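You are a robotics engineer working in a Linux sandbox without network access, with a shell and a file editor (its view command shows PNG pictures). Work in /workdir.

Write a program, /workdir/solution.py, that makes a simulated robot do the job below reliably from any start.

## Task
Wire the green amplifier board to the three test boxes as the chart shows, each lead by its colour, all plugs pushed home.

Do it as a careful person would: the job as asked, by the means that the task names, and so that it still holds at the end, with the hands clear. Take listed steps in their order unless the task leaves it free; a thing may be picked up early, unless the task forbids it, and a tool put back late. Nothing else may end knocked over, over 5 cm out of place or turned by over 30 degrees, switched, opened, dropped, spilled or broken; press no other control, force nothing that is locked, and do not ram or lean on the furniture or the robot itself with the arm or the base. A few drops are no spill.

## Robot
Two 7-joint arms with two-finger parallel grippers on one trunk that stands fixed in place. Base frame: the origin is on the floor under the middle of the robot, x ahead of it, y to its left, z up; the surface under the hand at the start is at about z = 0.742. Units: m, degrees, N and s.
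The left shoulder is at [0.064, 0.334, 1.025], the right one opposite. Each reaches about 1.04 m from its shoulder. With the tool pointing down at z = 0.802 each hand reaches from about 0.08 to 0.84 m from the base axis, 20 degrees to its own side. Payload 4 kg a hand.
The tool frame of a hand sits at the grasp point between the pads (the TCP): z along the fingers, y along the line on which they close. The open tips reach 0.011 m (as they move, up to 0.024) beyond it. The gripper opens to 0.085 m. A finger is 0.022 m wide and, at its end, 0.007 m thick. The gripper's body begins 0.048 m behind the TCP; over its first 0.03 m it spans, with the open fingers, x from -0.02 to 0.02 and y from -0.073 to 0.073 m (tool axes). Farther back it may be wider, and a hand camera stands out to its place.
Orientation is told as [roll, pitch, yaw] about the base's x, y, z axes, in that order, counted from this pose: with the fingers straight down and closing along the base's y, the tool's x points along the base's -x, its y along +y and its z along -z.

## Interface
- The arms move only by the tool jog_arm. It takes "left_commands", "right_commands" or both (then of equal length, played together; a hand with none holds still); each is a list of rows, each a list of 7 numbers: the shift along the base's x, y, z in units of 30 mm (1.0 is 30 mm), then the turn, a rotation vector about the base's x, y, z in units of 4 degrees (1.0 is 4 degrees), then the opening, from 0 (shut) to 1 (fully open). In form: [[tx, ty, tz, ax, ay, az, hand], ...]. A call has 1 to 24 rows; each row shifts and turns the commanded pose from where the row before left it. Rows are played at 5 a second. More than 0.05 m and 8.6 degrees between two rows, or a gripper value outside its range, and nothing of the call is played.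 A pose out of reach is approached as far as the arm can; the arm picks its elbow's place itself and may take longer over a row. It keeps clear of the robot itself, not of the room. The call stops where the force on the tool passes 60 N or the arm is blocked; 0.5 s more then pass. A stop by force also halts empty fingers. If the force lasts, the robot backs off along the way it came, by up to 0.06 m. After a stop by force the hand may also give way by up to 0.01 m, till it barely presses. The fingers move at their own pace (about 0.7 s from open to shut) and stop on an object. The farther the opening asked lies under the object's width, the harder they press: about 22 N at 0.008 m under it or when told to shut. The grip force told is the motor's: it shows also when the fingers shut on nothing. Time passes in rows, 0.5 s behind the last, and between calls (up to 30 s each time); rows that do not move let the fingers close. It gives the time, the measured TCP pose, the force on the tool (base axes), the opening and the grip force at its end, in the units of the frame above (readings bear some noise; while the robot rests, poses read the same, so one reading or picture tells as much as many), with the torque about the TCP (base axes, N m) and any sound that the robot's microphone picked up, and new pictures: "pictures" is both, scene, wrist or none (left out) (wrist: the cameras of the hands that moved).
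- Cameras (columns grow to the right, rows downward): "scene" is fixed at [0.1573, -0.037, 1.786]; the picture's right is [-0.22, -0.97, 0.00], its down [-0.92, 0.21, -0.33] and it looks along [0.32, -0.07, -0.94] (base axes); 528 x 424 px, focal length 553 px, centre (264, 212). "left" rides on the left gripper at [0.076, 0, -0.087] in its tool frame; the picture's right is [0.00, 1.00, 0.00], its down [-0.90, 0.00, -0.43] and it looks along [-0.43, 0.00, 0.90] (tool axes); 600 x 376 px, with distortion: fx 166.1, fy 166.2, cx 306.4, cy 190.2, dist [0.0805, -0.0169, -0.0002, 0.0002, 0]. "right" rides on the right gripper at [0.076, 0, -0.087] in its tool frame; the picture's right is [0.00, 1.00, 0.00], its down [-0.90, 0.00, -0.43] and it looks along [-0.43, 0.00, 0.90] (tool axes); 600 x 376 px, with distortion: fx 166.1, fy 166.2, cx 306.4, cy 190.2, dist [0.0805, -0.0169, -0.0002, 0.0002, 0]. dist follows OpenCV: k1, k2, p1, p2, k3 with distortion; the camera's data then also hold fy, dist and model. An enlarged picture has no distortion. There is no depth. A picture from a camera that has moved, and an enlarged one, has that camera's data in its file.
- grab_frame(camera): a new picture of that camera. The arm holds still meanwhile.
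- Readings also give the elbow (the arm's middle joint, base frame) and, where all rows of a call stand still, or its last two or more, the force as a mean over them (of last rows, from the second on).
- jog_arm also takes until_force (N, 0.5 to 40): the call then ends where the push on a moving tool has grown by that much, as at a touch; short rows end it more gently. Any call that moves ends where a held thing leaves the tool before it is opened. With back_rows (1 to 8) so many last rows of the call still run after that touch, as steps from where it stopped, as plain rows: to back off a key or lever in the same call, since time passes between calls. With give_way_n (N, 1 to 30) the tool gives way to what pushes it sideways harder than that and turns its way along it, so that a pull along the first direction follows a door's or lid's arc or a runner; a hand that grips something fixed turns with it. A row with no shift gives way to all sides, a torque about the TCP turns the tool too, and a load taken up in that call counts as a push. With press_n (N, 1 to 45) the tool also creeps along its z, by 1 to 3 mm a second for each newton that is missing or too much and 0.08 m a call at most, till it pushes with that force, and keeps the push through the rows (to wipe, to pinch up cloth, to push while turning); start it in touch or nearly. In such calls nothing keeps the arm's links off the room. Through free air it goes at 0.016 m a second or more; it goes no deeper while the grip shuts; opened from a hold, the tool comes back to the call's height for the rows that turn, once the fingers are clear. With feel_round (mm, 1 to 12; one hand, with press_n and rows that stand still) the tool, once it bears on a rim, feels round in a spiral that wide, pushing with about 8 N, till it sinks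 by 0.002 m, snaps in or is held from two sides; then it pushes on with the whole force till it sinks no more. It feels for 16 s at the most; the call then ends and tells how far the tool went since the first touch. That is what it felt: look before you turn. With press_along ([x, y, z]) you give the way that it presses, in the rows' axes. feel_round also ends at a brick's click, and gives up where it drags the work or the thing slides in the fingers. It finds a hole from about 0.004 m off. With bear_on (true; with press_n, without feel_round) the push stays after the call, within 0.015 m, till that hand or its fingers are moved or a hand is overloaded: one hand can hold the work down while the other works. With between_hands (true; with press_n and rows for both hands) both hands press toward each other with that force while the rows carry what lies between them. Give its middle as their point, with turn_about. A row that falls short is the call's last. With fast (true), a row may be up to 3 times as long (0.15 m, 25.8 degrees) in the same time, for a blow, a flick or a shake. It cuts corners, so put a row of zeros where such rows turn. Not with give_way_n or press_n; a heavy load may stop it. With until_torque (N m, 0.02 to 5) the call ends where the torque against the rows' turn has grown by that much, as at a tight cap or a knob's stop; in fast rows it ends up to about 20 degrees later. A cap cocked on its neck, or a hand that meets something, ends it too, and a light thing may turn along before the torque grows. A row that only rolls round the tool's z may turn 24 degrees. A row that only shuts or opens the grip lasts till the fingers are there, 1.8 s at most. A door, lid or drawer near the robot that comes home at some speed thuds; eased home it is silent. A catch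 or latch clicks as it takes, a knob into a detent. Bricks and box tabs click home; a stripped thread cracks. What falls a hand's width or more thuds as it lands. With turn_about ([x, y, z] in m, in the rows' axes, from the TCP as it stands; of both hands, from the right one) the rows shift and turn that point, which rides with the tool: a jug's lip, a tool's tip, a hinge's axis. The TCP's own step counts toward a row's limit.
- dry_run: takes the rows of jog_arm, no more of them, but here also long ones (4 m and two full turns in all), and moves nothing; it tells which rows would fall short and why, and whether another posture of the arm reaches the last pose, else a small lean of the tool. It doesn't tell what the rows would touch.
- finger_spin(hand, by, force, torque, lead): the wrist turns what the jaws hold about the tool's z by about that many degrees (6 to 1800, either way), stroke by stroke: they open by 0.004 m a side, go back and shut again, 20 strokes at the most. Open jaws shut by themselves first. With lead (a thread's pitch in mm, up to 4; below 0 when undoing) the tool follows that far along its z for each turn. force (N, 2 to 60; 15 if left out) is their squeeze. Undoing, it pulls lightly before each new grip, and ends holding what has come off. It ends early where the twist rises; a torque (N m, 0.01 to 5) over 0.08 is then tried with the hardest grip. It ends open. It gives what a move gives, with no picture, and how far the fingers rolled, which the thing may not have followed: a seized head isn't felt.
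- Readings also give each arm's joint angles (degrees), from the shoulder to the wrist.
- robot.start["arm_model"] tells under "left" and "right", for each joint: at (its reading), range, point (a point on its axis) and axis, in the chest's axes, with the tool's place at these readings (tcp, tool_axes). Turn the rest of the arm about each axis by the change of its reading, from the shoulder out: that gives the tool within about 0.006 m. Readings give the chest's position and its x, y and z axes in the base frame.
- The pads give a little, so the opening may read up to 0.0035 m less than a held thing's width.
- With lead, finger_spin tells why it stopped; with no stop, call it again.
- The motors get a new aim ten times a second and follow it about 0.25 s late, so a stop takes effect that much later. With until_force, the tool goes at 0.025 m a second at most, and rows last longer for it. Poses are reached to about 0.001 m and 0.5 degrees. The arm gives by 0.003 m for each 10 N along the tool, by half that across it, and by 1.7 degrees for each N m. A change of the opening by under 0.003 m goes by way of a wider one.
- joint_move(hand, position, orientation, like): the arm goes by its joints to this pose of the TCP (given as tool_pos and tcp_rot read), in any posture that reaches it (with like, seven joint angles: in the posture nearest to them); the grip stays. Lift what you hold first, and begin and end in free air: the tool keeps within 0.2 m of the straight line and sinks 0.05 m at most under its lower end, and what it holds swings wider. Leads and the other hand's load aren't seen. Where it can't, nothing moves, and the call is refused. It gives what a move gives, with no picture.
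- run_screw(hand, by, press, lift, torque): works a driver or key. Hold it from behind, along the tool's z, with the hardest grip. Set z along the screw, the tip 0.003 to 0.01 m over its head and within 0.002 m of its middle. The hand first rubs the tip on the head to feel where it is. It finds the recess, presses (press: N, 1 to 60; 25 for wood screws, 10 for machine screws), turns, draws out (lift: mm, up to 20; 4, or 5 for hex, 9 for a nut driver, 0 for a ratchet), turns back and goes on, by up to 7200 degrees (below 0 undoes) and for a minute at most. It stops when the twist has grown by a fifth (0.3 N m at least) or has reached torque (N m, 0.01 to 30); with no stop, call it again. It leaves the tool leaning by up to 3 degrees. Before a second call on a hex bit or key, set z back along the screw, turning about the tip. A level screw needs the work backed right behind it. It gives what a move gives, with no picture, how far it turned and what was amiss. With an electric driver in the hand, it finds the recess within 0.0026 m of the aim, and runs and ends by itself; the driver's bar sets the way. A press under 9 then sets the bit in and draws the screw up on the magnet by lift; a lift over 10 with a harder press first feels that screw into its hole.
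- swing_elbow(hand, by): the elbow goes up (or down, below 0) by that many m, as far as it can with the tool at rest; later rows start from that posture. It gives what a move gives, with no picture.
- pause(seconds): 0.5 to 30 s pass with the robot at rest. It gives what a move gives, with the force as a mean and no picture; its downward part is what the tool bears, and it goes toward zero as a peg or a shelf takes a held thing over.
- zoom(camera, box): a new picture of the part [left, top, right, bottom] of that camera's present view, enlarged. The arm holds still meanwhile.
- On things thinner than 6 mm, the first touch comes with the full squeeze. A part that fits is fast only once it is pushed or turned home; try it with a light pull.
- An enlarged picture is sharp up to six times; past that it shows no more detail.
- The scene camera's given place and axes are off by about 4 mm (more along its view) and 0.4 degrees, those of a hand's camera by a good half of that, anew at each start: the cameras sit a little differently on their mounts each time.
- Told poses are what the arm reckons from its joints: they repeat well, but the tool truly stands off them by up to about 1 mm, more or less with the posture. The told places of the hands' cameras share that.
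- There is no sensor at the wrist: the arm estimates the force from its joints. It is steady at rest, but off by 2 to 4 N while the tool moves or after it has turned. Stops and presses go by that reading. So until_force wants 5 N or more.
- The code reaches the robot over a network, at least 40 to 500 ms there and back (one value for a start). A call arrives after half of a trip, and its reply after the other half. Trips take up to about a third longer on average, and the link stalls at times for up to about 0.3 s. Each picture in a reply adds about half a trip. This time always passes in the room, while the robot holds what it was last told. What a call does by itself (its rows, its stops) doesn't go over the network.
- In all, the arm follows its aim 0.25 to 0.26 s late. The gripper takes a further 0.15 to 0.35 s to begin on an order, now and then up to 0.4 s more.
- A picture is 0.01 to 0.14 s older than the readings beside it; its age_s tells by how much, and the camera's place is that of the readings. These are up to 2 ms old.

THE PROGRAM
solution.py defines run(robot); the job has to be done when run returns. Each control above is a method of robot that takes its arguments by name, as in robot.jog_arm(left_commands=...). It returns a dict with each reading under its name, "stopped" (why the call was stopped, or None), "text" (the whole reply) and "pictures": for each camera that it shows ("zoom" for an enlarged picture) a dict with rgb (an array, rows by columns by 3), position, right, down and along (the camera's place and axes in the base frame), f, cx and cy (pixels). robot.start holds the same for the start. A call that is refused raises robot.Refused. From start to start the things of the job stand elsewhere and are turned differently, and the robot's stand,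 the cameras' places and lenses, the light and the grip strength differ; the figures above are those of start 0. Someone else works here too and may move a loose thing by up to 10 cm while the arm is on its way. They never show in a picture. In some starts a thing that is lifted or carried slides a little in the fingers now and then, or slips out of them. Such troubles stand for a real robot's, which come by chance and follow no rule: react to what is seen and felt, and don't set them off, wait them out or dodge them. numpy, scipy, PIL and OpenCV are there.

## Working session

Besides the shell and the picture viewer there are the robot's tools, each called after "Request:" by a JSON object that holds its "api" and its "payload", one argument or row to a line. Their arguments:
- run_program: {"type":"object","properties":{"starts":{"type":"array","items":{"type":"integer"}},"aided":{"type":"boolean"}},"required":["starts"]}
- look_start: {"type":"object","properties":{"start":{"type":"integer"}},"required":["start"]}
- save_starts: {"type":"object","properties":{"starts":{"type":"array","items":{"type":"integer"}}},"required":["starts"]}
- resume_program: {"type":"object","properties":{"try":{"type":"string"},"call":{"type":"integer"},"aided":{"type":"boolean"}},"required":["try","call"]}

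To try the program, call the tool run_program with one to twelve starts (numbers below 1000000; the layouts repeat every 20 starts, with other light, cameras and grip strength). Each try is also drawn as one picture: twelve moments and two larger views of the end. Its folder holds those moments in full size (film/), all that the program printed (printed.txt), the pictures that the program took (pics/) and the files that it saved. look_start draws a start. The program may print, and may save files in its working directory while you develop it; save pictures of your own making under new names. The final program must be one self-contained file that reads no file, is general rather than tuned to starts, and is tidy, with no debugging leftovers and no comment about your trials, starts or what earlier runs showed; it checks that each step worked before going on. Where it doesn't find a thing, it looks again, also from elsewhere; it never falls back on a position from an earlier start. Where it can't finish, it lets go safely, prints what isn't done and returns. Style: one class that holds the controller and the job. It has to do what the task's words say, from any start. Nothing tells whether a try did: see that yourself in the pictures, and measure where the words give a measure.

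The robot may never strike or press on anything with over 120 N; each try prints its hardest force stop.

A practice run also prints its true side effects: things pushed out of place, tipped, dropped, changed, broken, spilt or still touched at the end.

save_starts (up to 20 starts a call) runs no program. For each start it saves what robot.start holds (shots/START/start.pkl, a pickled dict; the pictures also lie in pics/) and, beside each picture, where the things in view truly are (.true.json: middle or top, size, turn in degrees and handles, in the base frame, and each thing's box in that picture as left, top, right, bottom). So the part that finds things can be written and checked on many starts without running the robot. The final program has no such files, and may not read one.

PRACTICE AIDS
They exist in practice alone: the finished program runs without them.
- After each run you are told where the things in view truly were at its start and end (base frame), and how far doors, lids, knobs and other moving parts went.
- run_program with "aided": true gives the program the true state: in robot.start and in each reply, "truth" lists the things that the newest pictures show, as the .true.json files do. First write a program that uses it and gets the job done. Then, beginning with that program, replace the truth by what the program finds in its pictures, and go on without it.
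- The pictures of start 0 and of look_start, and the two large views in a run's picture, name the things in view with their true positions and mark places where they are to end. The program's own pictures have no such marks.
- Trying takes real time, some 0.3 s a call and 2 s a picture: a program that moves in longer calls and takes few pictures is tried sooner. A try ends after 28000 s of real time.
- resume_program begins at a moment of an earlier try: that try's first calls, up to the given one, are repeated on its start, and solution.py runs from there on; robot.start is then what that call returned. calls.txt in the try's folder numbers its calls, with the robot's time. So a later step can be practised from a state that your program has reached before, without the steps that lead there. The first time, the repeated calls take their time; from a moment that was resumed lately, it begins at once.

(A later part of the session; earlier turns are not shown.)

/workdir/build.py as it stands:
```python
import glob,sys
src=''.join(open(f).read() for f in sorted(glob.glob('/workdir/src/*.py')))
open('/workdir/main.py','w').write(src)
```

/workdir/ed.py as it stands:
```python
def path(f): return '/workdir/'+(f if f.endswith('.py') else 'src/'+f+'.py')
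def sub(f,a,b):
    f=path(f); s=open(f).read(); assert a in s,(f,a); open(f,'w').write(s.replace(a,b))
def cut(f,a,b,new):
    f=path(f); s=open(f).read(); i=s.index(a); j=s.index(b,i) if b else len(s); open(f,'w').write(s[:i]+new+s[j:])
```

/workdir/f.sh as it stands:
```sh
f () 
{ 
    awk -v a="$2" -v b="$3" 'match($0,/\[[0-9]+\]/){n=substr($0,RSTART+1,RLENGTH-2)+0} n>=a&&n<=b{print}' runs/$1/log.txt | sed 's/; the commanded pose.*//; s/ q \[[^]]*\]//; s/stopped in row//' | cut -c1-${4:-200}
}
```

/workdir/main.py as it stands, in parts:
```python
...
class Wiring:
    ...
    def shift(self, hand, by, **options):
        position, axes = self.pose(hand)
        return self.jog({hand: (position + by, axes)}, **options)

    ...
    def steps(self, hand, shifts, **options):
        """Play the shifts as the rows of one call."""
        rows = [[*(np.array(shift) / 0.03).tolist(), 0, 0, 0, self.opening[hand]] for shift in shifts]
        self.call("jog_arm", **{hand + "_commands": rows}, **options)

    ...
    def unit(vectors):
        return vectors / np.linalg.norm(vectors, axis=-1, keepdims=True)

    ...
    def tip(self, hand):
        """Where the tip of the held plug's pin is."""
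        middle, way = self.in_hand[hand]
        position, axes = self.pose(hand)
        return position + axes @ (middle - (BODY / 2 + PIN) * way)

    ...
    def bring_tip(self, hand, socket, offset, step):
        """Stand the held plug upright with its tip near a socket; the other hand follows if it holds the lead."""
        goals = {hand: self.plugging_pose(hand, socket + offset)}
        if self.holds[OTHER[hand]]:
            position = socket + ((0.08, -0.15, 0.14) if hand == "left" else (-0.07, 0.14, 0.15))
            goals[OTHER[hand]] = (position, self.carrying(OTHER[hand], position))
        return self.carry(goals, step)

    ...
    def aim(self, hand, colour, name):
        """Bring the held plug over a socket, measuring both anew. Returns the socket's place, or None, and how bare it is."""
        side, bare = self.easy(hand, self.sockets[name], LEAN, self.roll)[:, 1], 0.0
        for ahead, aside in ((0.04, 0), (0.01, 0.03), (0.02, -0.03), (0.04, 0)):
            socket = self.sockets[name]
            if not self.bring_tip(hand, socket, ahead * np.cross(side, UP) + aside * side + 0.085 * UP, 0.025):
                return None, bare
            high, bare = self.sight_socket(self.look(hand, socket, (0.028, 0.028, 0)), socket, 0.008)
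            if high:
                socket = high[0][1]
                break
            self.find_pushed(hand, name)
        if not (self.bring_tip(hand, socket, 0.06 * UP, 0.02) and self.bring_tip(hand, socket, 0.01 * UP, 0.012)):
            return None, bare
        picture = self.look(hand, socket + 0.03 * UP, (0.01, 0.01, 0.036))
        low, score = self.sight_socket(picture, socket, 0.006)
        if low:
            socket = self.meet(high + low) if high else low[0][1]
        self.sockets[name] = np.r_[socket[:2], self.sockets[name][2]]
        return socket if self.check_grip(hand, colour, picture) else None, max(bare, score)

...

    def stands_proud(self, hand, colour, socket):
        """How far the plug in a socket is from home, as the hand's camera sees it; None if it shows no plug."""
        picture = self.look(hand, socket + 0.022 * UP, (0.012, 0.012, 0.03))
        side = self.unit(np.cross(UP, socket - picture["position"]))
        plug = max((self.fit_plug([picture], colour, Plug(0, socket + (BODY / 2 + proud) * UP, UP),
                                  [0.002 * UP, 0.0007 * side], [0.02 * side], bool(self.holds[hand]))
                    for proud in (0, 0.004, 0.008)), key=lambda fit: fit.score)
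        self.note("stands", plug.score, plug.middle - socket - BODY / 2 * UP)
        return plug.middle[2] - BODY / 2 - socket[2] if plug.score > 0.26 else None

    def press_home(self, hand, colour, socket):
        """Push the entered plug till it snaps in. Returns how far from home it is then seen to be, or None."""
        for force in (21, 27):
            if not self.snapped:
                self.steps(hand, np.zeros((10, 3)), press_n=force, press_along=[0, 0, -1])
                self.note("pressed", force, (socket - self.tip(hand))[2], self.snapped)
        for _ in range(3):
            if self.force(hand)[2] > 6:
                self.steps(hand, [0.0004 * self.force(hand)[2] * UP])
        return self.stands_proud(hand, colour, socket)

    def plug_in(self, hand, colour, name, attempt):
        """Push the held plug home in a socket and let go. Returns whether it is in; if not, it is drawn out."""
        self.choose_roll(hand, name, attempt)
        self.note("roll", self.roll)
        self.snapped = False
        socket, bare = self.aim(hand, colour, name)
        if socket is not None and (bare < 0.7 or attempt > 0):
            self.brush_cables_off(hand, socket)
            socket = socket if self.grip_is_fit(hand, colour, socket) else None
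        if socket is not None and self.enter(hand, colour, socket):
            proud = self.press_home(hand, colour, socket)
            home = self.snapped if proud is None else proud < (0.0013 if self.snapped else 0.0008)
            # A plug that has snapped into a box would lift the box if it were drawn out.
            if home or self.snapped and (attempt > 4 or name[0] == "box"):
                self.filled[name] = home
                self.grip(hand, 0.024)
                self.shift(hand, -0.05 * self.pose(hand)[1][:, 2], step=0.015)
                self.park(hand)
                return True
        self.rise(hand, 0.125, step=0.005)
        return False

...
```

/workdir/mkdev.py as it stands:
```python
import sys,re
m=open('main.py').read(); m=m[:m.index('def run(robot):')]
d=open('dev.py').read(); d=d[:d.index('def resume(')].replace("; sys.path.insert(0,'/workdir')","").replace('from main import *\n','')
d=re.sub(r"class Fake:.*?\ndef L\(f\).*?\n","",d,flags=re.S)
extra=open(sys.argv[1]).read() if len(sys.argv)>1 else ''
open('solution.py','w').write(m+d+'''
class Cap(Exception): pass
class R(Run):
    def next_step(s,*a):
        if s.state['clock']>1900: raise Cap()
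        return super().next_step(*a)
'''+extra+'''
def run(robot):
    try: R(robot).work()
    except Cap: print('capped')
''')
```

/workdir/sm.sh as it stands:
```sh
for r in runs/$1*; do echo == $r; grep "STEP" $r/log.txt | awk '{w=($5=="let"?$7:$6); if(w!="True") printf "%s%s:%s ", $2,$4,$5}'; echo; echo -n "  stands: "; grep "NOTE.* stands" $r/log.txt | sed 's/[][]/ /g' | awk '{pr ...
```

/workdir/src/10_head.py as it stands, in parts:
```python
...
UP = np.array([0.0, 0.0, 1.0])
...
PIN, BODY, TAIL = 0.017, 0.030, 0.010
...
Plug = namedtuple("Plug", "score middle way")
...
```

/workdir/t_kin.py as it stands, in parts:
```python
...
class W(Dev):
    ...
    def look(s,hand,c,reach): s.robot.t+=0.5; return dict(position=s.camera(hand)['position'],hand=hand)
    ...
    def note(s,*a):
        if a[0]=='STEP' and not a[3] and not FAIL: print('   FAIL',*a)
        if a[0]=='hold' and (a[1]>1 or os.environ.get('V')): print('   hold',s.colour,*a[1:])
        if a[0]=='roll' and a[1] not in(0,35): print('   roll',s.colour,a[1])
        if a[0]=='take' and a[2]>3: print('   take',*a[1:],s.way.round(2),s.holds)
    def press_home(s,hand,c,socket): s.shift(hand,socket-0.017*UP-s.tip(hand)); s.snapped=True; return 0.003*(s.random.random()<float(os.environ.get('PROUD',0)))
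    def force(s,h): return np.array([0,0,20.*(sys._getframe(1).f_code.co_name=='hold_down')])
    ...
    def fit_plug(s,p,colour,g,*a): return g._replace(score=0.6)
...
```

View /workdir/v/m.png

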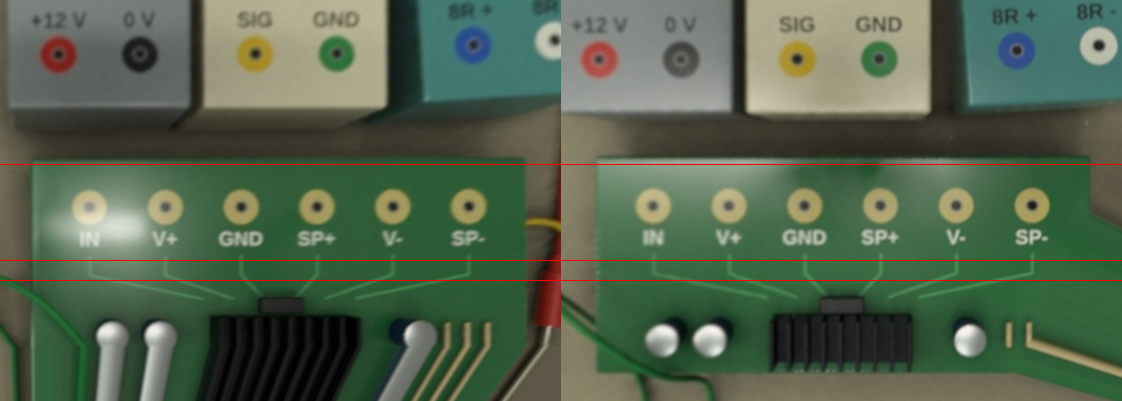

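```bash
cd /workdir && PYTHONPATH=. python3 - <<'E'
from ed import *
sub('80_plug','''        if not (self.bring_tip(hand, socket, 0.06 * UP, 0.02) and self.bring_tip(hand, socket, 0.01 * UP, 0.012)):
            return None, bare
''','''        # Over the board the plug comes in low from the near side, and pushes back the cables that hang there.
        route = [(0, 0.06)] if name[0] == "box" else [(-0.03, 0.06), (-0.03, 0.007), (0.018, 0.007)]
        for beyond, height in route + [(0, 0.01)]:
            if not self.bring_tip(hand, socket, self.station[1] @ (beyond, 0, height), 0.02 if height > 0.05 else 0.012):
                return None, bare
''')
cut('80_plug','    def stands_proud(','    def plug_in(','''    def stands_proud(self, hand, colour, socket):
        """How far the held plug in a socket is from home, as the hand's camera sees it, and how well it is seen."""
        picture = self.look(hand, socket + 0.022 * UP, (0.012, 0.012, 0.03))
        side = self.unit(np.cross(UP, socket - picture["position"]))
        plug = max((self.fit_plug([picture], colour, Plug(0, socket + (BODY / 2 + proud) * UP, UP),
                                  [0.002 * UP, 0.0007 * side], [0.02 * side], True)
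                    for proud in (0, 0.004, 0.008)), key=lambda fit: fit.score)
        self.note("stands", plug.score, plug.middle - socket - BODY / 2 * UP)
        return plug.middle[2] - BODY / 2 - socket[2], plug.score

    def press_home(self, hand, colour, socket, insist):
        """Push the entered plug till it snaps in. Returns whether it is then fully home."""
        self.steps(hand, np.zeros((10, 3)), press_n=21, press_along=[0, 0, -1])
        depth = (socket - self.tip(hand))[2]
        self.note("pressed", 21, depth, self.snapped)
        smoothly = self.snapped and depth > PIN - 0.0005
        # A plug that stops just short of home mostly stands on a cable, which a harder push would pinch.
        if not self.snapped and (depth < 0.01 or insist):
            self.steps(hand, np.zeros((10, 3)), press_n=27, press_along=[0, 0, -1])
            self.note("pressed", 27, (socket - self.tip(hand))[2], self.snapped)
        for _ in range(3):
            if self.force(hand)[2] > 6:
                self.steps(hand, [0.0004 * self.force(hand)[2] * UP])
        proud, score = self.stands_proud(hand, colour, socket)
        if score < (0.33 if smoothly else 0.26):
            return self.snapped
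        return self.snapped and proud < 0.0013

''')
sub('80_plug','''            proud = self.press_home(hand, colour, socket)
            home = self.snapped if proud is None else proud < (0.0013 if self.snapped else 0.0008)
''','''            home = self.press_home(hand, colour, socket, attempt > 1)
''')
sub('t_kin.py',"def press_home(s,hand,c,socket): s.shift(hand,socket-0.017*UP-s.tip(hand)); s.snapped=True; return 0.003*(s.random.random()<float(os.environ.get('PROUD',0)))","def press_home(s,hand,c,socket,i): s.shift(hand,socket-0.017*UP-s.tip(hand)); s.snapped=True; return not(s.random.random()<float(os.environ.get('PROUD',0)))")
E
python3 build.py; . ./f.sh; for r in 49 45 40 38; do echo == $r; grep -B7 "HEARD thud" runs/024_start$r/log.txt | sed 's/ q \[[^]]*\]//' | cut -c1-150; done
```

```text
== 49
NOTE [274] STEP green take True {'left': 'across', 'right': 'upright'}
>> let_hang [left] [274]
  [275] t643.2 jog_arm l [0.4756, 0.2058, 1.0642] [0.1, 59.6, -164.2] F [-2.2, -1.5, -2.0] gap 0.012 
  [275] t643.2 jog_arm r [0.5548, 0.0707, 1.0634] [-0.1, -19.7, 81.1] F [0.1, -0.6, 1.2] gap 0.012 
  [276] t648.7 jog_arm l [0.4894, 0.242, 1.1058] [0.1, 60.2, -159.2] F [1.6, 0.6, -1.1] gap 0.012 
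  [276] t648.7 jog_arm r [0.5103, 0.0815, 1.1753] [0.3, -15.0, 77.2] F [0.7, 0.3, 0.7] gap 0.012 
  [277] t650.2 jog_arm l [0.4893, 0.2421, 1.1047] [0.1, 60.2, -159.2] F [2.0, 0.6, -0.3] gap 0.0504 
   HEARD thud
--
NOTE [508] STEP black take True {'left': 'across', 'right': 'upright'}
>> let_hang [left] [508]
  [509] t1183.9 jog_arm l [0.4769, 0.2064, 1.0631] [0.8, 60.1, -163.7] F [-0.1, 0.7, -1.0] gap 0.012 
  [509] t1183.9 jog_arm r [0.5559, 0.0707, 1.0631] [0.3, -19.7, 80.8] F [-0.7, 0.9, 0.1] gap 0.012 
  [510] t1189.3 jog_arm l [0.4918, 0.24, 1.1044] [-0.6, 59.8, -159.5] F [1.9, -0.8, 0.2] gap 0.012 
  [510] t1189.3 jog_arm r [0.5131, 0.0812, 1.1729] [0.0, -14.9, 77.6] F [1.2, 0.2, 0.0] gap 0.012 
  [511] t1190.7 jog_arm l [0.4918, 0.2397, 1.1044] [-0.7, 59.9, -159.6] F [1.7, 0.0, 0.0] gap 0.0504 
   HEARD thud
== 45
NOTE [584] STEP white take True {'left': 'upright', 'right': 'across'}
>> let_hang [right] [584]
  [585] t1274.4 jog_arm l [0.4716, 0.1428, 1.0626] [0.0, -20.0, 9.3] F [0.8, 1.6, -0.6] gap 0.0121 
  [585] t1274.4 jog_arm r [0.6106, 0.0527, 1.0618] [0.3, -60.1, 82.7] F [-0.7, 0.2, 0.0] gap 0.0121 
  [586] t1279.8 jog_arm l [0.4811, 0.1143, 1.1724] [0.0, -15.2, 7.9] F [-0.5, -0.2, -3.1] gap 0.0121 
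  [586] t1279.8 jog_arm r [0.6221, 0.0444, 1.1017] [-0.4, -60.3, 82.9] F [0.3, -0.3, 0.4] gap 0.0121 
  [587] t1281.3 jog_arm r [0.622, 0.0444, 1.1019] [-0.4, -60.2, 82.9] F [0.5, -0.5, 0.4] gap 0.0497 
   HEARD thud
--
NOTE [659] STEP black take True {'left': 'across', 'right': 'upright'}
>> let_hang [left] [659]
  [660] t1466.1 jog_arm l [0.4769, 0.2073, 1.0613] [0.0, 59.9, -164.0] F [0.2, 0.6, -0.1] gap 0.0121 
  [660] t1466.1 jog_arm r [0.5568, 0.0713, 1.0622] [0.3, -19.8, 80.9] F [-0.3, -0.2, -0.1] gap 0.0121 
  [661] t1471.8 jog_arm l [0.4923, 0.2418, 1.1027] [-0.2, 59.8, -159.7] F [0.2, -1.0, -1.2] gap 0.0121 
  [661] t1471.8 jog_arm r [0.5122, 0.083, 1.1718] [0.0, -15.0, 78.1] F [0.0, 0.1, -0.7] gap 0.0121 
  [662] t1473.2 jog_arm l [0.4922, 0.2418, 1.1027] [-0.2, 59.8, -159.7] F [0.2, -1.0, -1.0] gap 0.0508 
   HEARD thud
== 40
NOTE [275] STEP green take True {'left': 'across', 'right': 'upright'}
>> let_hang [left] [275]
  [276] t604.7 jog_arm l [0.4739, 0.1052, 1.0634] [-0.4, 59.9, -176.3] F [1.0, -1.1, 0.4] gap 0.012 
  [276] t604.7 jog_arm r [0.5533, -0.0301, 1.0638] [-0.1, -19.7, 74.1] F [0.6, 0.3, 0.8] gap 0.012 
  [277] t610.1 jog_arm l [0.4867, 0.1419, 1.1048] [0.2, 60.0, -171.3] F [-0.6, 0.7, 0.1] gap 0.012 
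  [277] t610.1 jog_arm r [0.5064, -0.0178, 1.1741] [0.2, -15.3, 70.4] F [-0.6, -0.1, -0.8] gap 0.012 
  [278] t611.5 jog_arm l [0.4867, 0.1417, 1.1048] [0.2, 60.0, -171.3] F [-0.3, 0.8, 0.0] gap 0.0501 
   HEARD thud
== 38
NOTE [650] STEP black take True {'left': 'across', 'right': 'upright'}
>> let_hang [left] [650]
  [651] t1635.4 jog_arm l [0.4762, 0.2079, 1.0642] [0.4, 60.0, -163.5] F [0.0, 0.0, -0.4] gap 0.0116 
  [651] t1635.4 jog_arm r [0.5559, 0.0723, 1.0633] [0.0, -20.0, 81.1] F [0.0, -1.2, -0.9] gap 0.0119 
  [652] t1641.1 jog_arm l [0.4915, 0.2421, 1.1043] [0.3, 59.9, -159.2] F [-0.5, -1.0, -0.8] gap 0.0116 
  [652] t1641.1 jog_arm r [0.5119, 0.0817, 1.1736] [-0.1, -15.2, 77.5] F [-2.1, 0.4, -1.3] gap 0.0119 
  [653] t1642.8 jog_arm l [0.4915, 0.242, 1.1042] [0.3, 59.9, -159.2] F [-0.5, -0.8, -0.6] gap 0.0505 
   HEARD thud
```

```bash
cd /workdir && export OMP_NUM_THREADS=1; python3 mkdev.py && python3 -c "import solution" && (python3 t_kin.py 0 14 > /tmp/k1.txt 2>&1 & python3 t_kin.py 1 8 > /tmp/k2.txt 2>&1; wait; cat /tmp/k1.txt /tmp/k2.txt | grep -v survey | cut -c1-170)
```

```text
All six leads are plugged in.
== 0 [ 0.45 -0.17] t 825 joint moves 810 last black {'left': None, 'right': None} cpu 13
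   roll white 21
All six leads are plugged in.
== 14 [ 0.648 -0.072] t 794 joint moves 1009 last black {'left': None, 'right': None} cpu 13
   roll white 14
   take (0, 60.0) 3.213053996404973 [0.44 0.39 0.81] {'left': None, 'right': 'upright'}
All six leads are plugged in.
== 1 [ 0.6  -0.12] t 859 joint moves 1113 last black {'left': None, 'right': None} cpu 13
All six leads are plugged in.
== 8 [ 0.45 -0.17] t 811 joint moves 709 last black {'left': None, 'right': None} cpu 12
```

Request:
{"api": "run_program", "payload": {
  "starts": [41,43,44,46,48,50,51,52]
}}

```text
start 41: the program ran to its end; ended at 1320 s after 531 calls; force stops 0; side effects: none; picture: runs/025_start41/film.png
truly, at the start (base frame, m): red test lead middle [0.557, -0.318, 0.744]; red plug middle [0.461, -0.301, 0.747], turned 91.0 degrees; red plug middle [0.462, -0.337, 0.747], turned 91.0 degrees; black test lead middle [0.625, 0.192, 0.744]; black plug middle [0.544, 0.245, 0.747], turned 67.0 degrees; black plug middle [0.531, 0.212, 0.747], turned 67.0 degrees; yellow test lead middle [0.576, -0.403, 0.744]; yellow plug middle [0.482, -0.383, 0.747], turned 90.0 degrees; yellow plug middle [0.481, -0.419, 0.747], turned 89.0 degrees; green test lead middle [0.772, 0.1, 0.744]; green plug middle [0.677, 0.087, 0.747], turned 108.0 degrees; green plug middle [0.688, 0.053, 0.747], turned 108.0 degrees; blue test lead middle [0.538, 0.152, 0.744]; blue plug middle [0.442, 0.151, 0.747], turned 101.0 degrees; blue plug middle [0.449, 0.115, 0.747], turned 101.0 degrees; white test lead middle [0.653, -0.446, 0.744]
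truly, at the end (base frame, m): red test lead middle [0.633, 0.008, 0.827]; red plug middle [0.6, -0.063, 0.789], turned -177.0 degrees; red plug middle [0.67, -0.009, 0.809], turned 115.0 degrees; black test lead middle [0.663, -0.105, 0.838]; black plug middle [0.67, -0.047, 0.809], turned 54.0 degrees; black plug middle [0.6, -0.177, 0.789], turned 105.0 degrees; yellow test lead middle [0.668, -0.052, 0.82]; yellow plug middle [0.67, -0.101, 0.809], turned 130.0 degrees; yellow plug middle [0.6, -0.025, 0.789], turned 171.0 degrees; green test lead middle [0.66, -0.081, 0.827]; green plug middle [0.6, -0.101, 0.789], turned 116.0 degrees; green plug middle [0.67, -0.139, 0.809], turned 70.0 degrees; blue test lead middle [0.66, -0.126, 0.841]; blue plug middle [0.6, -0.139, 0.789], turned 93.0 degrees; blue plug middle [0.67, -0.193, 0.809], turned 66.0 degrees; white test lead middle [0.636, -0.19, 0.817]
red True 286.7; yellow True 485.0; green True 682.9; blue True 894.6; white True 1111.7; black False 1319.5; Not done: the black lead

start 43: the program ran to its end; ended at 1260 s after 526 calls; force stops 0; side effects: none; picture: runs/025_start43/film.png
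truly, at the start (base frame, m): red test lead middle [0.507, -0.294, 0.744]; red plug middle [0.448, -0.235, 0.747], turned 105.0 degrees; red plug middle [0.457, -0.269, 0.747], turned 105.0 degrees; black test lead middle [0.694, 0.212, 0.744]; black plug middle [0.6, 0.188, 0.747], turned 115.0 degrees; black plug middle [0.615, 0.155, 0.747], turned 115.0 degrees; yellow test lead middle [0.542, -0.408, 0.744]; yellow plug middle [0.445, -0.417, 0.747], turned 106.0 degrees; yellow plug middle [0.455, -0.451, 0.747], turned 106.0 degrees; green test lead middle [0.593, 0.04, 0.748]; green plug middle [0.498, 0.027, 0.747], turned 110.0 degrees; green plug middle [0.511, -0.007, 0.747], turned 110.0 degrees; blue test lead middle [0.702, 0.04, 0.744]; blue plug middle [0.625, 0.098, 0.747], turned 63.0 degrees; blue plug middle [0.609, 0.066, 0.747], turned 63.0 degrees; white test lead middle [0.632, -0.402, 0.746]
truly, at the end (base frame, m): red test lead middle [0.646, -0.044, 0.832]; red plug middle [0.6, -0.113, 0.789], turned 147.0 degrees; red plug middle [0.67, -0.059, 0.809], turned 116.0 degrees; black test lead middle [0.661, -0.15, 0.831]; black plug middle [0.67, -0.097, 0.809], turned 47.0 degrees; black plug middle [0.6, -0.227, 0.789], turned 123.0 degrees; yellow test lead middle [0.667, -0.101, 0.82]; yellow plug middle [0.67, -0.151, 0.809], turned 142.0 degrees; yellow plug middle [0.6, -0.075, 0.789], turned 163.0 degrees; green test lead middle [0.618, -0.181, 0.818]; green plug middle [0.6, -0.151, 0.789], turned 157.0 degrees; green plug middle [0.67, -0.189, 0.809], turned 38.0 degrees; blue test lead middle [0.67, -0.207, 0.828]; blue plug middle [0.67, -0.243, 0.809], turned 74.0 degrees; blue plug middle [0.6, -0.189, 0.789], turned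 117.0 degrees; white test lead middle [0.668, -0.255, 0.871]
red True 241.1; yellow True 431.8; green True 629.6; blue True 843.3; white True 1049.1; black True 1260.0; All six leads are plugged in.

start 44: the program ran to its end; ended at 1179 s after 519 calls; force stops 0; side effects: none; picture: runs/025_start44/film.png
truly, at the start (base frame, m): red test lead middle [0.48, -0.288, 0.748]; red plug middle [0.407, -0.223, 0.747], turned 58.0 degrees; red plug middle [0.39, -0.254, 0.747], turned 60.0 degrees; black test lead middle [0.49, 0.192, 0.744]; black plug middle [0.403, 0.234, 0.747], turned 75.0 degrees; black plug middle [0.394, 0.2, 0.747], turned 75.0 degrees; yellow test lead middle [0.527, -0.348, 0.745]; yellow plug middle [0.431, -0.347, 0.748], turned 101.0 degrees; yellow plug middle [0.436, -0.382, 0.747], turned 101.0 degrees; green test lead middle [0.552, 0.051, 0.744]; green plug middle [0.459, 0.074, 0.747], turned 87.0 degrees; green plug middle [0.457, 0.038, 0.747], turned 87.0 degrees; blue test lead middle [0.671, 0.121, 0.744]; blue plug middle [0.576, 0.136, 0.747], turned 91.0 degrees; blue plug middle [0.577, 0.1, 0.747], turned 91.0 degrees; white test lead middle [0.513, -0.454, 0.744]
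truly, at the end (base frame, m): red test lead middle [0.584, 0.008, 0.826]; red plug middle [0.55, -0.063, 0.789], turned 166.0 degrees; red plug middle [0.62, -0.009, 0.809], turned 162.0 degrees; black test lead middle [0.616, -0.106, 0.833]; black plug middle [0.62, -0.047, 0.809], turned 60.0 degrees; black plug middle [0.55, -0.177, 0.789], turned 105.0 degrees; yellow test lead middle [0.602, -0.044, 0.832]; yellow plug middle [0.55, -0.025, 0.789], turned -66.0 degrees; yellow plug middle [0.62, -0.101, 0.809], turned -29.0 degrees; green test lead middle [0.593, -0.078, 0.831]; green plug middle [0.55, -0.101, 0.789], turned 85.0 degrees; green plug middle [0.62, -0.139, 0.809], turned 73.0 degrees; blue test lead middle [0.621, -0.152, 0.828]; blue plug middle [0.62, -0.193, 0.809], turned 80.0 degrees; blue plug middle [0.55, -0.139, 0.789], turned 117.0 degrees; white test lead middle [0.595, -0.179, 0.842]
red True 226.9; yellow True 396.9; green True 595.5; blue True 782.7; white True 986.9; black True 1179.2; All six leads are plugged in.

start 46: the program ran to its end; ended at 1199 s after 549 calls; force stops 0; side effects: none; picture: runs/025_start46/film.png
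truly, at the start (base frame, m): red test lead middle [0.734, -0.316, 0.744]; red plug middle [0.643, -0.282, 0.747], turned 80.0 degrees; red plug middle [0.637, -0.317, 0.747], turned 80.0 degrees; black test lead middle [0.684, 0.248, 0.744]; black plug middle [0.589, 0.261, 0.747], turned 93.0 degrees; black plug middle [0.59, 0.225, 0.747], turned 93.0 degrees; yellow test lead middle [0.563, -0.303, 0.744]; yellow plug middle [0.466, -0.31, 0.747], turned 105.0 degrees; yellow plug middle [0.475, -0.344, 0.747], turned 105.0 degrees; green test lead middle [0.725, 0.051, 0.744]; green plug middle [0.637, 0.089, 0.747], turned 77.0 degrees; green plug middle [0.628, 0.054, 0.747], turned 77.0 degrees; blue test lead middle [0.582, 0.145, 0.744]; blue plug middle [0.486, 0.13, 0.747], turned 109.0 degrees; blue plug middle [0.498, 0.096, 0.747], turned 109.0 degrees; white test lead middle [0.535, -0.412, 0.744]
truly, at the end (base frame, m): red test lead middle [0.619, 0.011, 0.825]; red plug middle [0.6, -0.063, 0.789], turned 176.0 degrees; red plug middle [0.654, 0.0, 0.809], turned 174.0 degrees; black test lead middle [0.658, -0.093, 0.84]; black plug middle [0.668, -0.035, 0.809], turned 51.0 degrees; black plug middle [0.6, -0.177, 0.789], turned 116.0 degrees; yellow test lead middle [0.67, -0.038, 0.828]; yellow plug middle [0.6, -0.025, 0.789], turned 174.0 degrees; yellow plug middle [0.67, -0.101, 0.809], turned 170.0 degrees; green test lead middle [0.666, -0.088, 0.837]; green plug middle [0.6, -0.101, 0.789], turned 56.0 degrees; green plug middle [0.67, -0.139, 0.809], turned 95.0 degrees; blue test lead middle [0.655, -0.138, 0.859]; blue plug middle [0.6, -0.139, 0.789], turned 125.0 degrees; blue plug middle [0.67, -0.193, 0.809], turned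 67.0 degrees; white test lead middle [0.667, -0.189, 0.855]
red True 247.7; yellow True 425.7; green True 613.8; blue True 795.4; white True 991.9; black True 1198.9; All six leads are plugged in.

start 48: the program ran to its end; ended at 52 s after 25 calls; force stops 0; side effects: none; picture: runs/025_start48/film.png
truly, at the start (base frame, m): red test lead middle [0.38, -0.303, 0.773]; red plug middle [0.301, -0.279, 0.747], turned 81.0 degrees; red plug middle [0.295, -0.314, 0.747], turned 81.0 degrees; black test lead middle [0.38, 0.113, 0.744]; black plug middle [0.286, 0.132, 0.747], turned 89.0 degrees; black plug middle [0.285, 0.096, 0.747], turned 89.0 degrees; yellow test lead middle [0.475, -0.358, 0.744]; yellow plug middle [0.382, -0.334, 0.747], turned 87.0 degrees; yellow plug middle [0.38, -0.37, 0.747], turned 87.0 degrees; green test lead middle [0.581, 0.011, 0.744]; green plug middle [0.485, 0.025, 0.747], turned 92.0 degrees; green plug middle [0.487, -0.011, 0.747], turned 92.0 degrees; blue test lead middle [0.388, 0.016, 0.744]; blue plug middle [0.293, -0.002, 0.747], turned 111.0 degrees; blue plug middle [0.306, -0.035, 0.747], turned 111.0 degrees; white test lead middle [0.499, -0.504, 0.744]
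truly, at the end (base frame, m): red test lead middle [0.38, -0.303, 0.773]; red plug middle [0.301, -0.279, 0.747], turned 81.0 degrees; red plug middle [0.295, -0.314, 0.747], turned 81.0 degrees; black test lead middle [0.38, 0.113, 0.744]; black plug middle [0.286, 0.132, 0.747], turned 89.0 degrees; black plug middle [0.285, 0.096, 0.747], turned 89.0 degrees; yellow test lead middle [0.475, -0.358, 0.744]; yellow plug middle [0.382, -0.334, 0.747], turned 87.0 degrees; yellow plug middle [0.38, -0.37, 0.747], turned 87.0 degrees; green test lead middle [0.581, 0.011, 0.744]; green plug middle [0.485, 0.025, 0.747], turned 92.0 degrees; green plug middle [0.487, -0.011, 0.747], turned 92.0 degrees; blue test lead middle [0.388, 0.016, 0.744]; blue plug middle [0.293, -0.002, 0.747], turned 111.0 degrees; blue plug middle [0.306, -0.035, 0.747], turned 111.0 degrees; white test lead middle [0.499, -0.504, 0.744]
Not done: all leads: the sockets were not found

start 50: the program ran to its end; ended at 1433 s after 672 calls; force stops 0; side effects: none; picture: runs/025_start50/film.png
truly, at the start (base frame, m): red test lead middle [0.625, -0.272, 0.744]; red plug middle [0.537, -0.232, 0.747], turned 76.0 degrees; red plug middle [0.528, -0.266, 0.747], turned 76.0 degrees; black test lead middle [0.588, 0.258, 0.744]; black plug middle [0.501, 0.301, 0.747], turned 75.0 degrees; black plug middle [0.491, 0.266, 0.747], turned 74.0 degrees; yellow test lead middle [0.699, -0.371, 0.744]; yellow plug middle [0.62, -0.314, 0.747], turned 65.0 degrees; yellow plug middle [0.605, -0.347, 0.747], turned 65.0 degrees; green test lead middle [0.512, 0.138, 0.747]; green plug middle [0.419, 0.123, 0.747], turned 108.0 degrees; green plug middle [0.427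, 0.09, 0.747], turned 111.0 degrees; blue test lead middle [0.501, 0.191, 0.745]; blue plug middle [0.41, 0.223, 0.747], turned 81.0 degrees; blue plug middle [0.405, 0.188, 0.747], turned 85.0 degrees; white test lead middle [0.527, -0.322, 0.744]
truly, at the end (base frame, m): red test lead middle [0.582, 0.064, 0.832]; red plug middle [0.55, -0.013, 0.789], turned 178.0 degrees; red plug middle [0.626, 0.049, 0.809], turned 123.0 degrees; black test lead middle [0.621, -0.053, 0.832]; black plug middle [0.626, 0.011, 0.809], turned 64.0 degrees; black plug middle [0.55, -0.127, 0.789], turned 104.0 degrees; yellow test lead middle [0.637, -0.038, 0.813]; yellow plug middle [0.55, 0.025, 0.789], turned -177.0 degrees; yellow plug middle [0.671, -0.176, 0.804], turned 158.0 degrees; green test lead middle [0.618, -0.062, 0.827]; green plug middle [0.62, -0.089, 0.809], turned 96.0 degrees; green plug middle [0.55, -0.051, 0.789], turned 111.0 degrees; blue test lead middle [0.621, -0.101, 0.829]; blue plug middle [0.62, -0.143, 0.809], turned 86.0 degrees; blue plug middle [0.55, -0.089, 0.789], turned 109.0 degrees; white test lead middle [0.617, -0.14, 0.859]
red True 248.1; yellow False 659.5; green True 857.4; blue True 1049.5; white True 1243.2; black True 1432.8; Not done: the yellow lead

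start 51: the program ran to its end; ended at 1520 s after 718 calls; force stops 0; side effects: none; picture: runs/025_start51/film.png
truly, at the start (base frame, m): red test lead middle [0.548, -0.265, 0.744]; red plug middle [0.464, -0.218, 0.747], turned 72.0 degrees; red plug middle [0.452, -0.252, 0.747], turned 72.0 degrees; black test lead middle [0.622, 0.24, 0.744]; black plug middle [0.534, 0.28, 0.747], turned 76.0 degrees; black plug middle [0.525, 0.245, 0.747], turned 76.0 degrees; yellow test lead middle [0.615, -0.34, 0.744]; yellow plug middle [0.525, -0.303, 0.747], turned 78.0 degrees; yellow plug middle [0.518, -0.338, 0.747], turned 81.0 degrees; green test lead middle [0.543, 0.094, 0.744]; green plug middle [0.458, 0.139, 0.747], turned 72.0 degrees; green plug middle [0.447, 0.105, 0.747], turned 72.0 degrees; blue test lead middle [0.74, 0.159, 0.744]; blue plug middle [0.65, 0.192, 0.747], turned 80.0 degrees; blue plug middle [0.644, 0.157, 0.747], turned 80.0 degrees; white test lead middle [0.671, -0.383, 0.745]
truly, at the end (base frame, m): red test lead middle [0.64, 0.056, 0.82]; red plug middle [0.6, -0.013, 0.789], turned 177.0 degrees; red plug middle [0.67, 0.041, 0.809], turned 138.0 degrees; black test lead middle [0.663, -0.05, 0.827]; black plug middle [0.67, 0.003, 0.809], turned 53.0 degrees; black plug middle [0.6, -0.127, 0.789], turned 112.0 degrees; yellow test lead middle [0.659, -0.027, 0.823]; yellow plug middle [0.668, -0.054, 0.809], turned 155.0 degrees; yellow plug middle [0.6, 0.025, 0.789], turned 172.0 degrees; green test lead middle [0.67, -0.069, 0.826]; green plug middle [0.67, -0.092, 0.809], turned 65.0 degrees; green plug middle [0.6, -0.051, 0.789], turned 100.0 degrees; blue test lead middle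 [0.666, -0.12, 0.824]; blue plug middle [0.67, -0.143, 0.809], turned 84.0 degrees; blue plug middle [0.6, -0.089, 0.789], turned 93.0 degrees; white test lead middle [0.646, -0.136, 0.829]
red True 261.2; yellow True 525.0; green True 812.5; blue True 1049.7; white True 1329.2; black True 1519.8; All six leads are plugged in.

start 52: the program ran to its end; ended at 1523 s after 582 calls; force stops 0; side effects: none; picture: runs/025_start52/film.png
truly, at the start (base frame, m): red test lead middle [0.642, -0.368, 0.744]; red plug middle [0.551, -0.335, 0.747], turned 81.0 degrees; red plug middle [0.545, -0.371, 0.747], turned 81.0 degrees; black test lead middle [0.495, 0.062, 0.744]; black plug middle [0.398, 0.064, 0.747], turned 99.0 degrees; black plug middle [0.404, 0.028, 0.747], turned 99.0 degrees; yellow test lead middle [0.527, -0.383, 0.744]; yellow plug middle [0.432, -0.362, 0.747], turned 110.0 degrees; yellow plug middle [0.444, -0.396, 0.747], turned 110.0 degrees; green test lead middle [0.45, -0.039, 0.765]; green plug middle [0.384, -0.083, 0.747], turned 117.0 degrees; green plug middle [0.4, -0.115, 0.747], turned 118.0 degrees; blue test lead middle [0.665, 0.126, 0.744]; blue plug middle [0.57, 0.111, 0.747], turned 109.0 degrees; blue plug middle [0.581, 0.078, 0.747], turned 109.0 degrees; white test lead middle [0.585, -0.512, 0.744]
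truly, at the end (base frame, m): red test lead middle [0.58, -0.04, 0.827]; red plug middle [0.541, -0.111, 0.789], turned 175.0 degrees; red plug middle [0.62, -0.059, 0.809], turned 138.0 degrees; black test lead middle [0.57, -0.133, 0.839]; black plug middle [0.545, -0.225, 0.789], turned 95.0 degrees; black plug middle [0.62, -0.097, 0.809], turned 43.0 degrees; yellow test lead middle [0.615, -0.1, 0.827]; yellow plug middle [0.539, -0.073, 0.789], turned 165.0 degrees; yellow plug middle [0.62, -0.151, 0.809], turned -175.0 degrees; green test lead middle [0.578, -0.196, 0.816]; green plug middle [0.62, -0.189, 0.809], turned -174.0 degrees; green plug middle [0.542, -0.149, 0.789], turned 170.0 degrees; blue test lead middle [0.618, -0.201, 0.828]; blue plug middle [0.62, -0.243, 0.809], turned 71.0 degrees; blue plug middle [0.544, -0.187, 0.789], turned 121.0 degrees; white test lead middle [0.593, -0.23, 0.842]
red True 262.6; yellow True 474.8; green True 856.1; blue True 1059.1; white True 1292.1; black True 1523.3; All six leads are plugged in.
```

```bash
cd /workdir; bash sm.sh 025 2>&1 | head -120; wc -l src/*
```

```text
== runs/025_start41

  stands: 0.49/-0.1 0.42/-1.6 0.43/-2.0 0.38/-1.2 0.45/-0.3 0.39/-1.8 0.48/-0.4 0.37/-1.5 0.27/-2.2 0.29/-1.9 0.49/-0.5 0.31/1.4 
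  heard:  12 HEARD snap 
1
== runs/025_start43

  stands: 0.51/0.0 0.43/-0.0 0.49/0.1 0.33/-2.2 0.47/-0.3 0.36/-1.2 0.33/-0.4 0.41/-1.2 0.30/-2.1 0.32/0.3 0.52/0.2 0.38/-1.5 
  heard:  12 HEARD snap 1 HEARD thud 
1
      1  stopped in row 8 (left hand): the force on the tool changed by as much as was asked; the 
== runs/025_start44

  stands: 0.51/-0.4 0.44/-1.3 0.44/-1.8 0.47/-1.1 0.45/0.2 0.35/-1.6 0.48/0.0 0.36/-1.7 0.26/-1.3 0.33/-0.3 0.49/-0.1 0.32/-1.7 
  heard:  12 HEARD snap 1 HEARD thud 
1
== runs/025_start46

  stands: 0.49/-0.1 0.40/-1.4 0.41/-2.2 0.34/-1.9 0.47/0.2 0.38/-1.8 0.47/0.1 0.36/-1.9 0.28/-1.9 0.33/-0.4 0.51/-0.3 0.34/-0.9 
  heard:  12 HEARD snap 
1
      3  stopped in row 7 (left hand): the force on the tool changed by as much as was asked; the 
== runs/025_start48

  stands: 
  heard: 
0
== runs/025_start50
[194]yellow:second [216]yellow:second [239]yellow:second [262]yellow:second [285]yellow:second [308]yellow:second [331]yellow:second 
  stands: 0.43/0.4 0.42/-2.1 0.42/-1.9 0.25/6.8 0.25/7.6 0.27/6.4 0.22/-4.2 0.24/6.8 0.27/6.4 0.21/-4.3 0.47/-0.3 0.40/-1.7 0.51/0.4 0.37/-1.6 0.25/-2.1 0.29/-2.0 0.49/0.0 0.31/-1.9 
  heard:  11 HEARD snap 2 HEARD thud 
0
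      1  stopped in row 9 (right hand): the force on the tool changed by as much as was asked; the
== runs/025_start51
[78]red:take [217]yellow:take [380]green:second 
  stands: 0.49/-0.2 0.41/-1.1 0.41/-1.9 0.42/-1.6 0.43/0.1 0.37/2.1 0.40/-0.9 0.49/-0.1 0.34/-1.3 0.26/-0.2 0.28/-2.0 0.50/0.1 0.20/1.7 
  heard:  12 HEARD snap 2 HEARD thud 
1
      1  stopped in row 12 (right hand): the held thing left the tool; the commanded pose is now t
== runs/025_start52
[220]green:take [232]green:take [242]green:take 
  stands: 0.50/-0.2 0.43/-1.9 0.46/-1.8 0.39/-1.0 0.44/-0.3 0.38/-1.7 0.45/0.2 0.41/-1.4 0.30/-1.9 0.34/0.3 0.48/-0.2 0.44/-1.8 
  heard:  12 HEARD snap 1 HEARD thud 
0
   56 src/10_head.py
  241 src/20_motion.py
   18 src/25_places.py
   75 src/30_camera.py
  115 src/40_survey.py
   44 src/45_chart.py
  180 src/50_plugs.py
  150 src/60_pick.py
  191 src/70_take.py
  196 src/80_plug.py
   77 src/90_job.py
 1343 total
```

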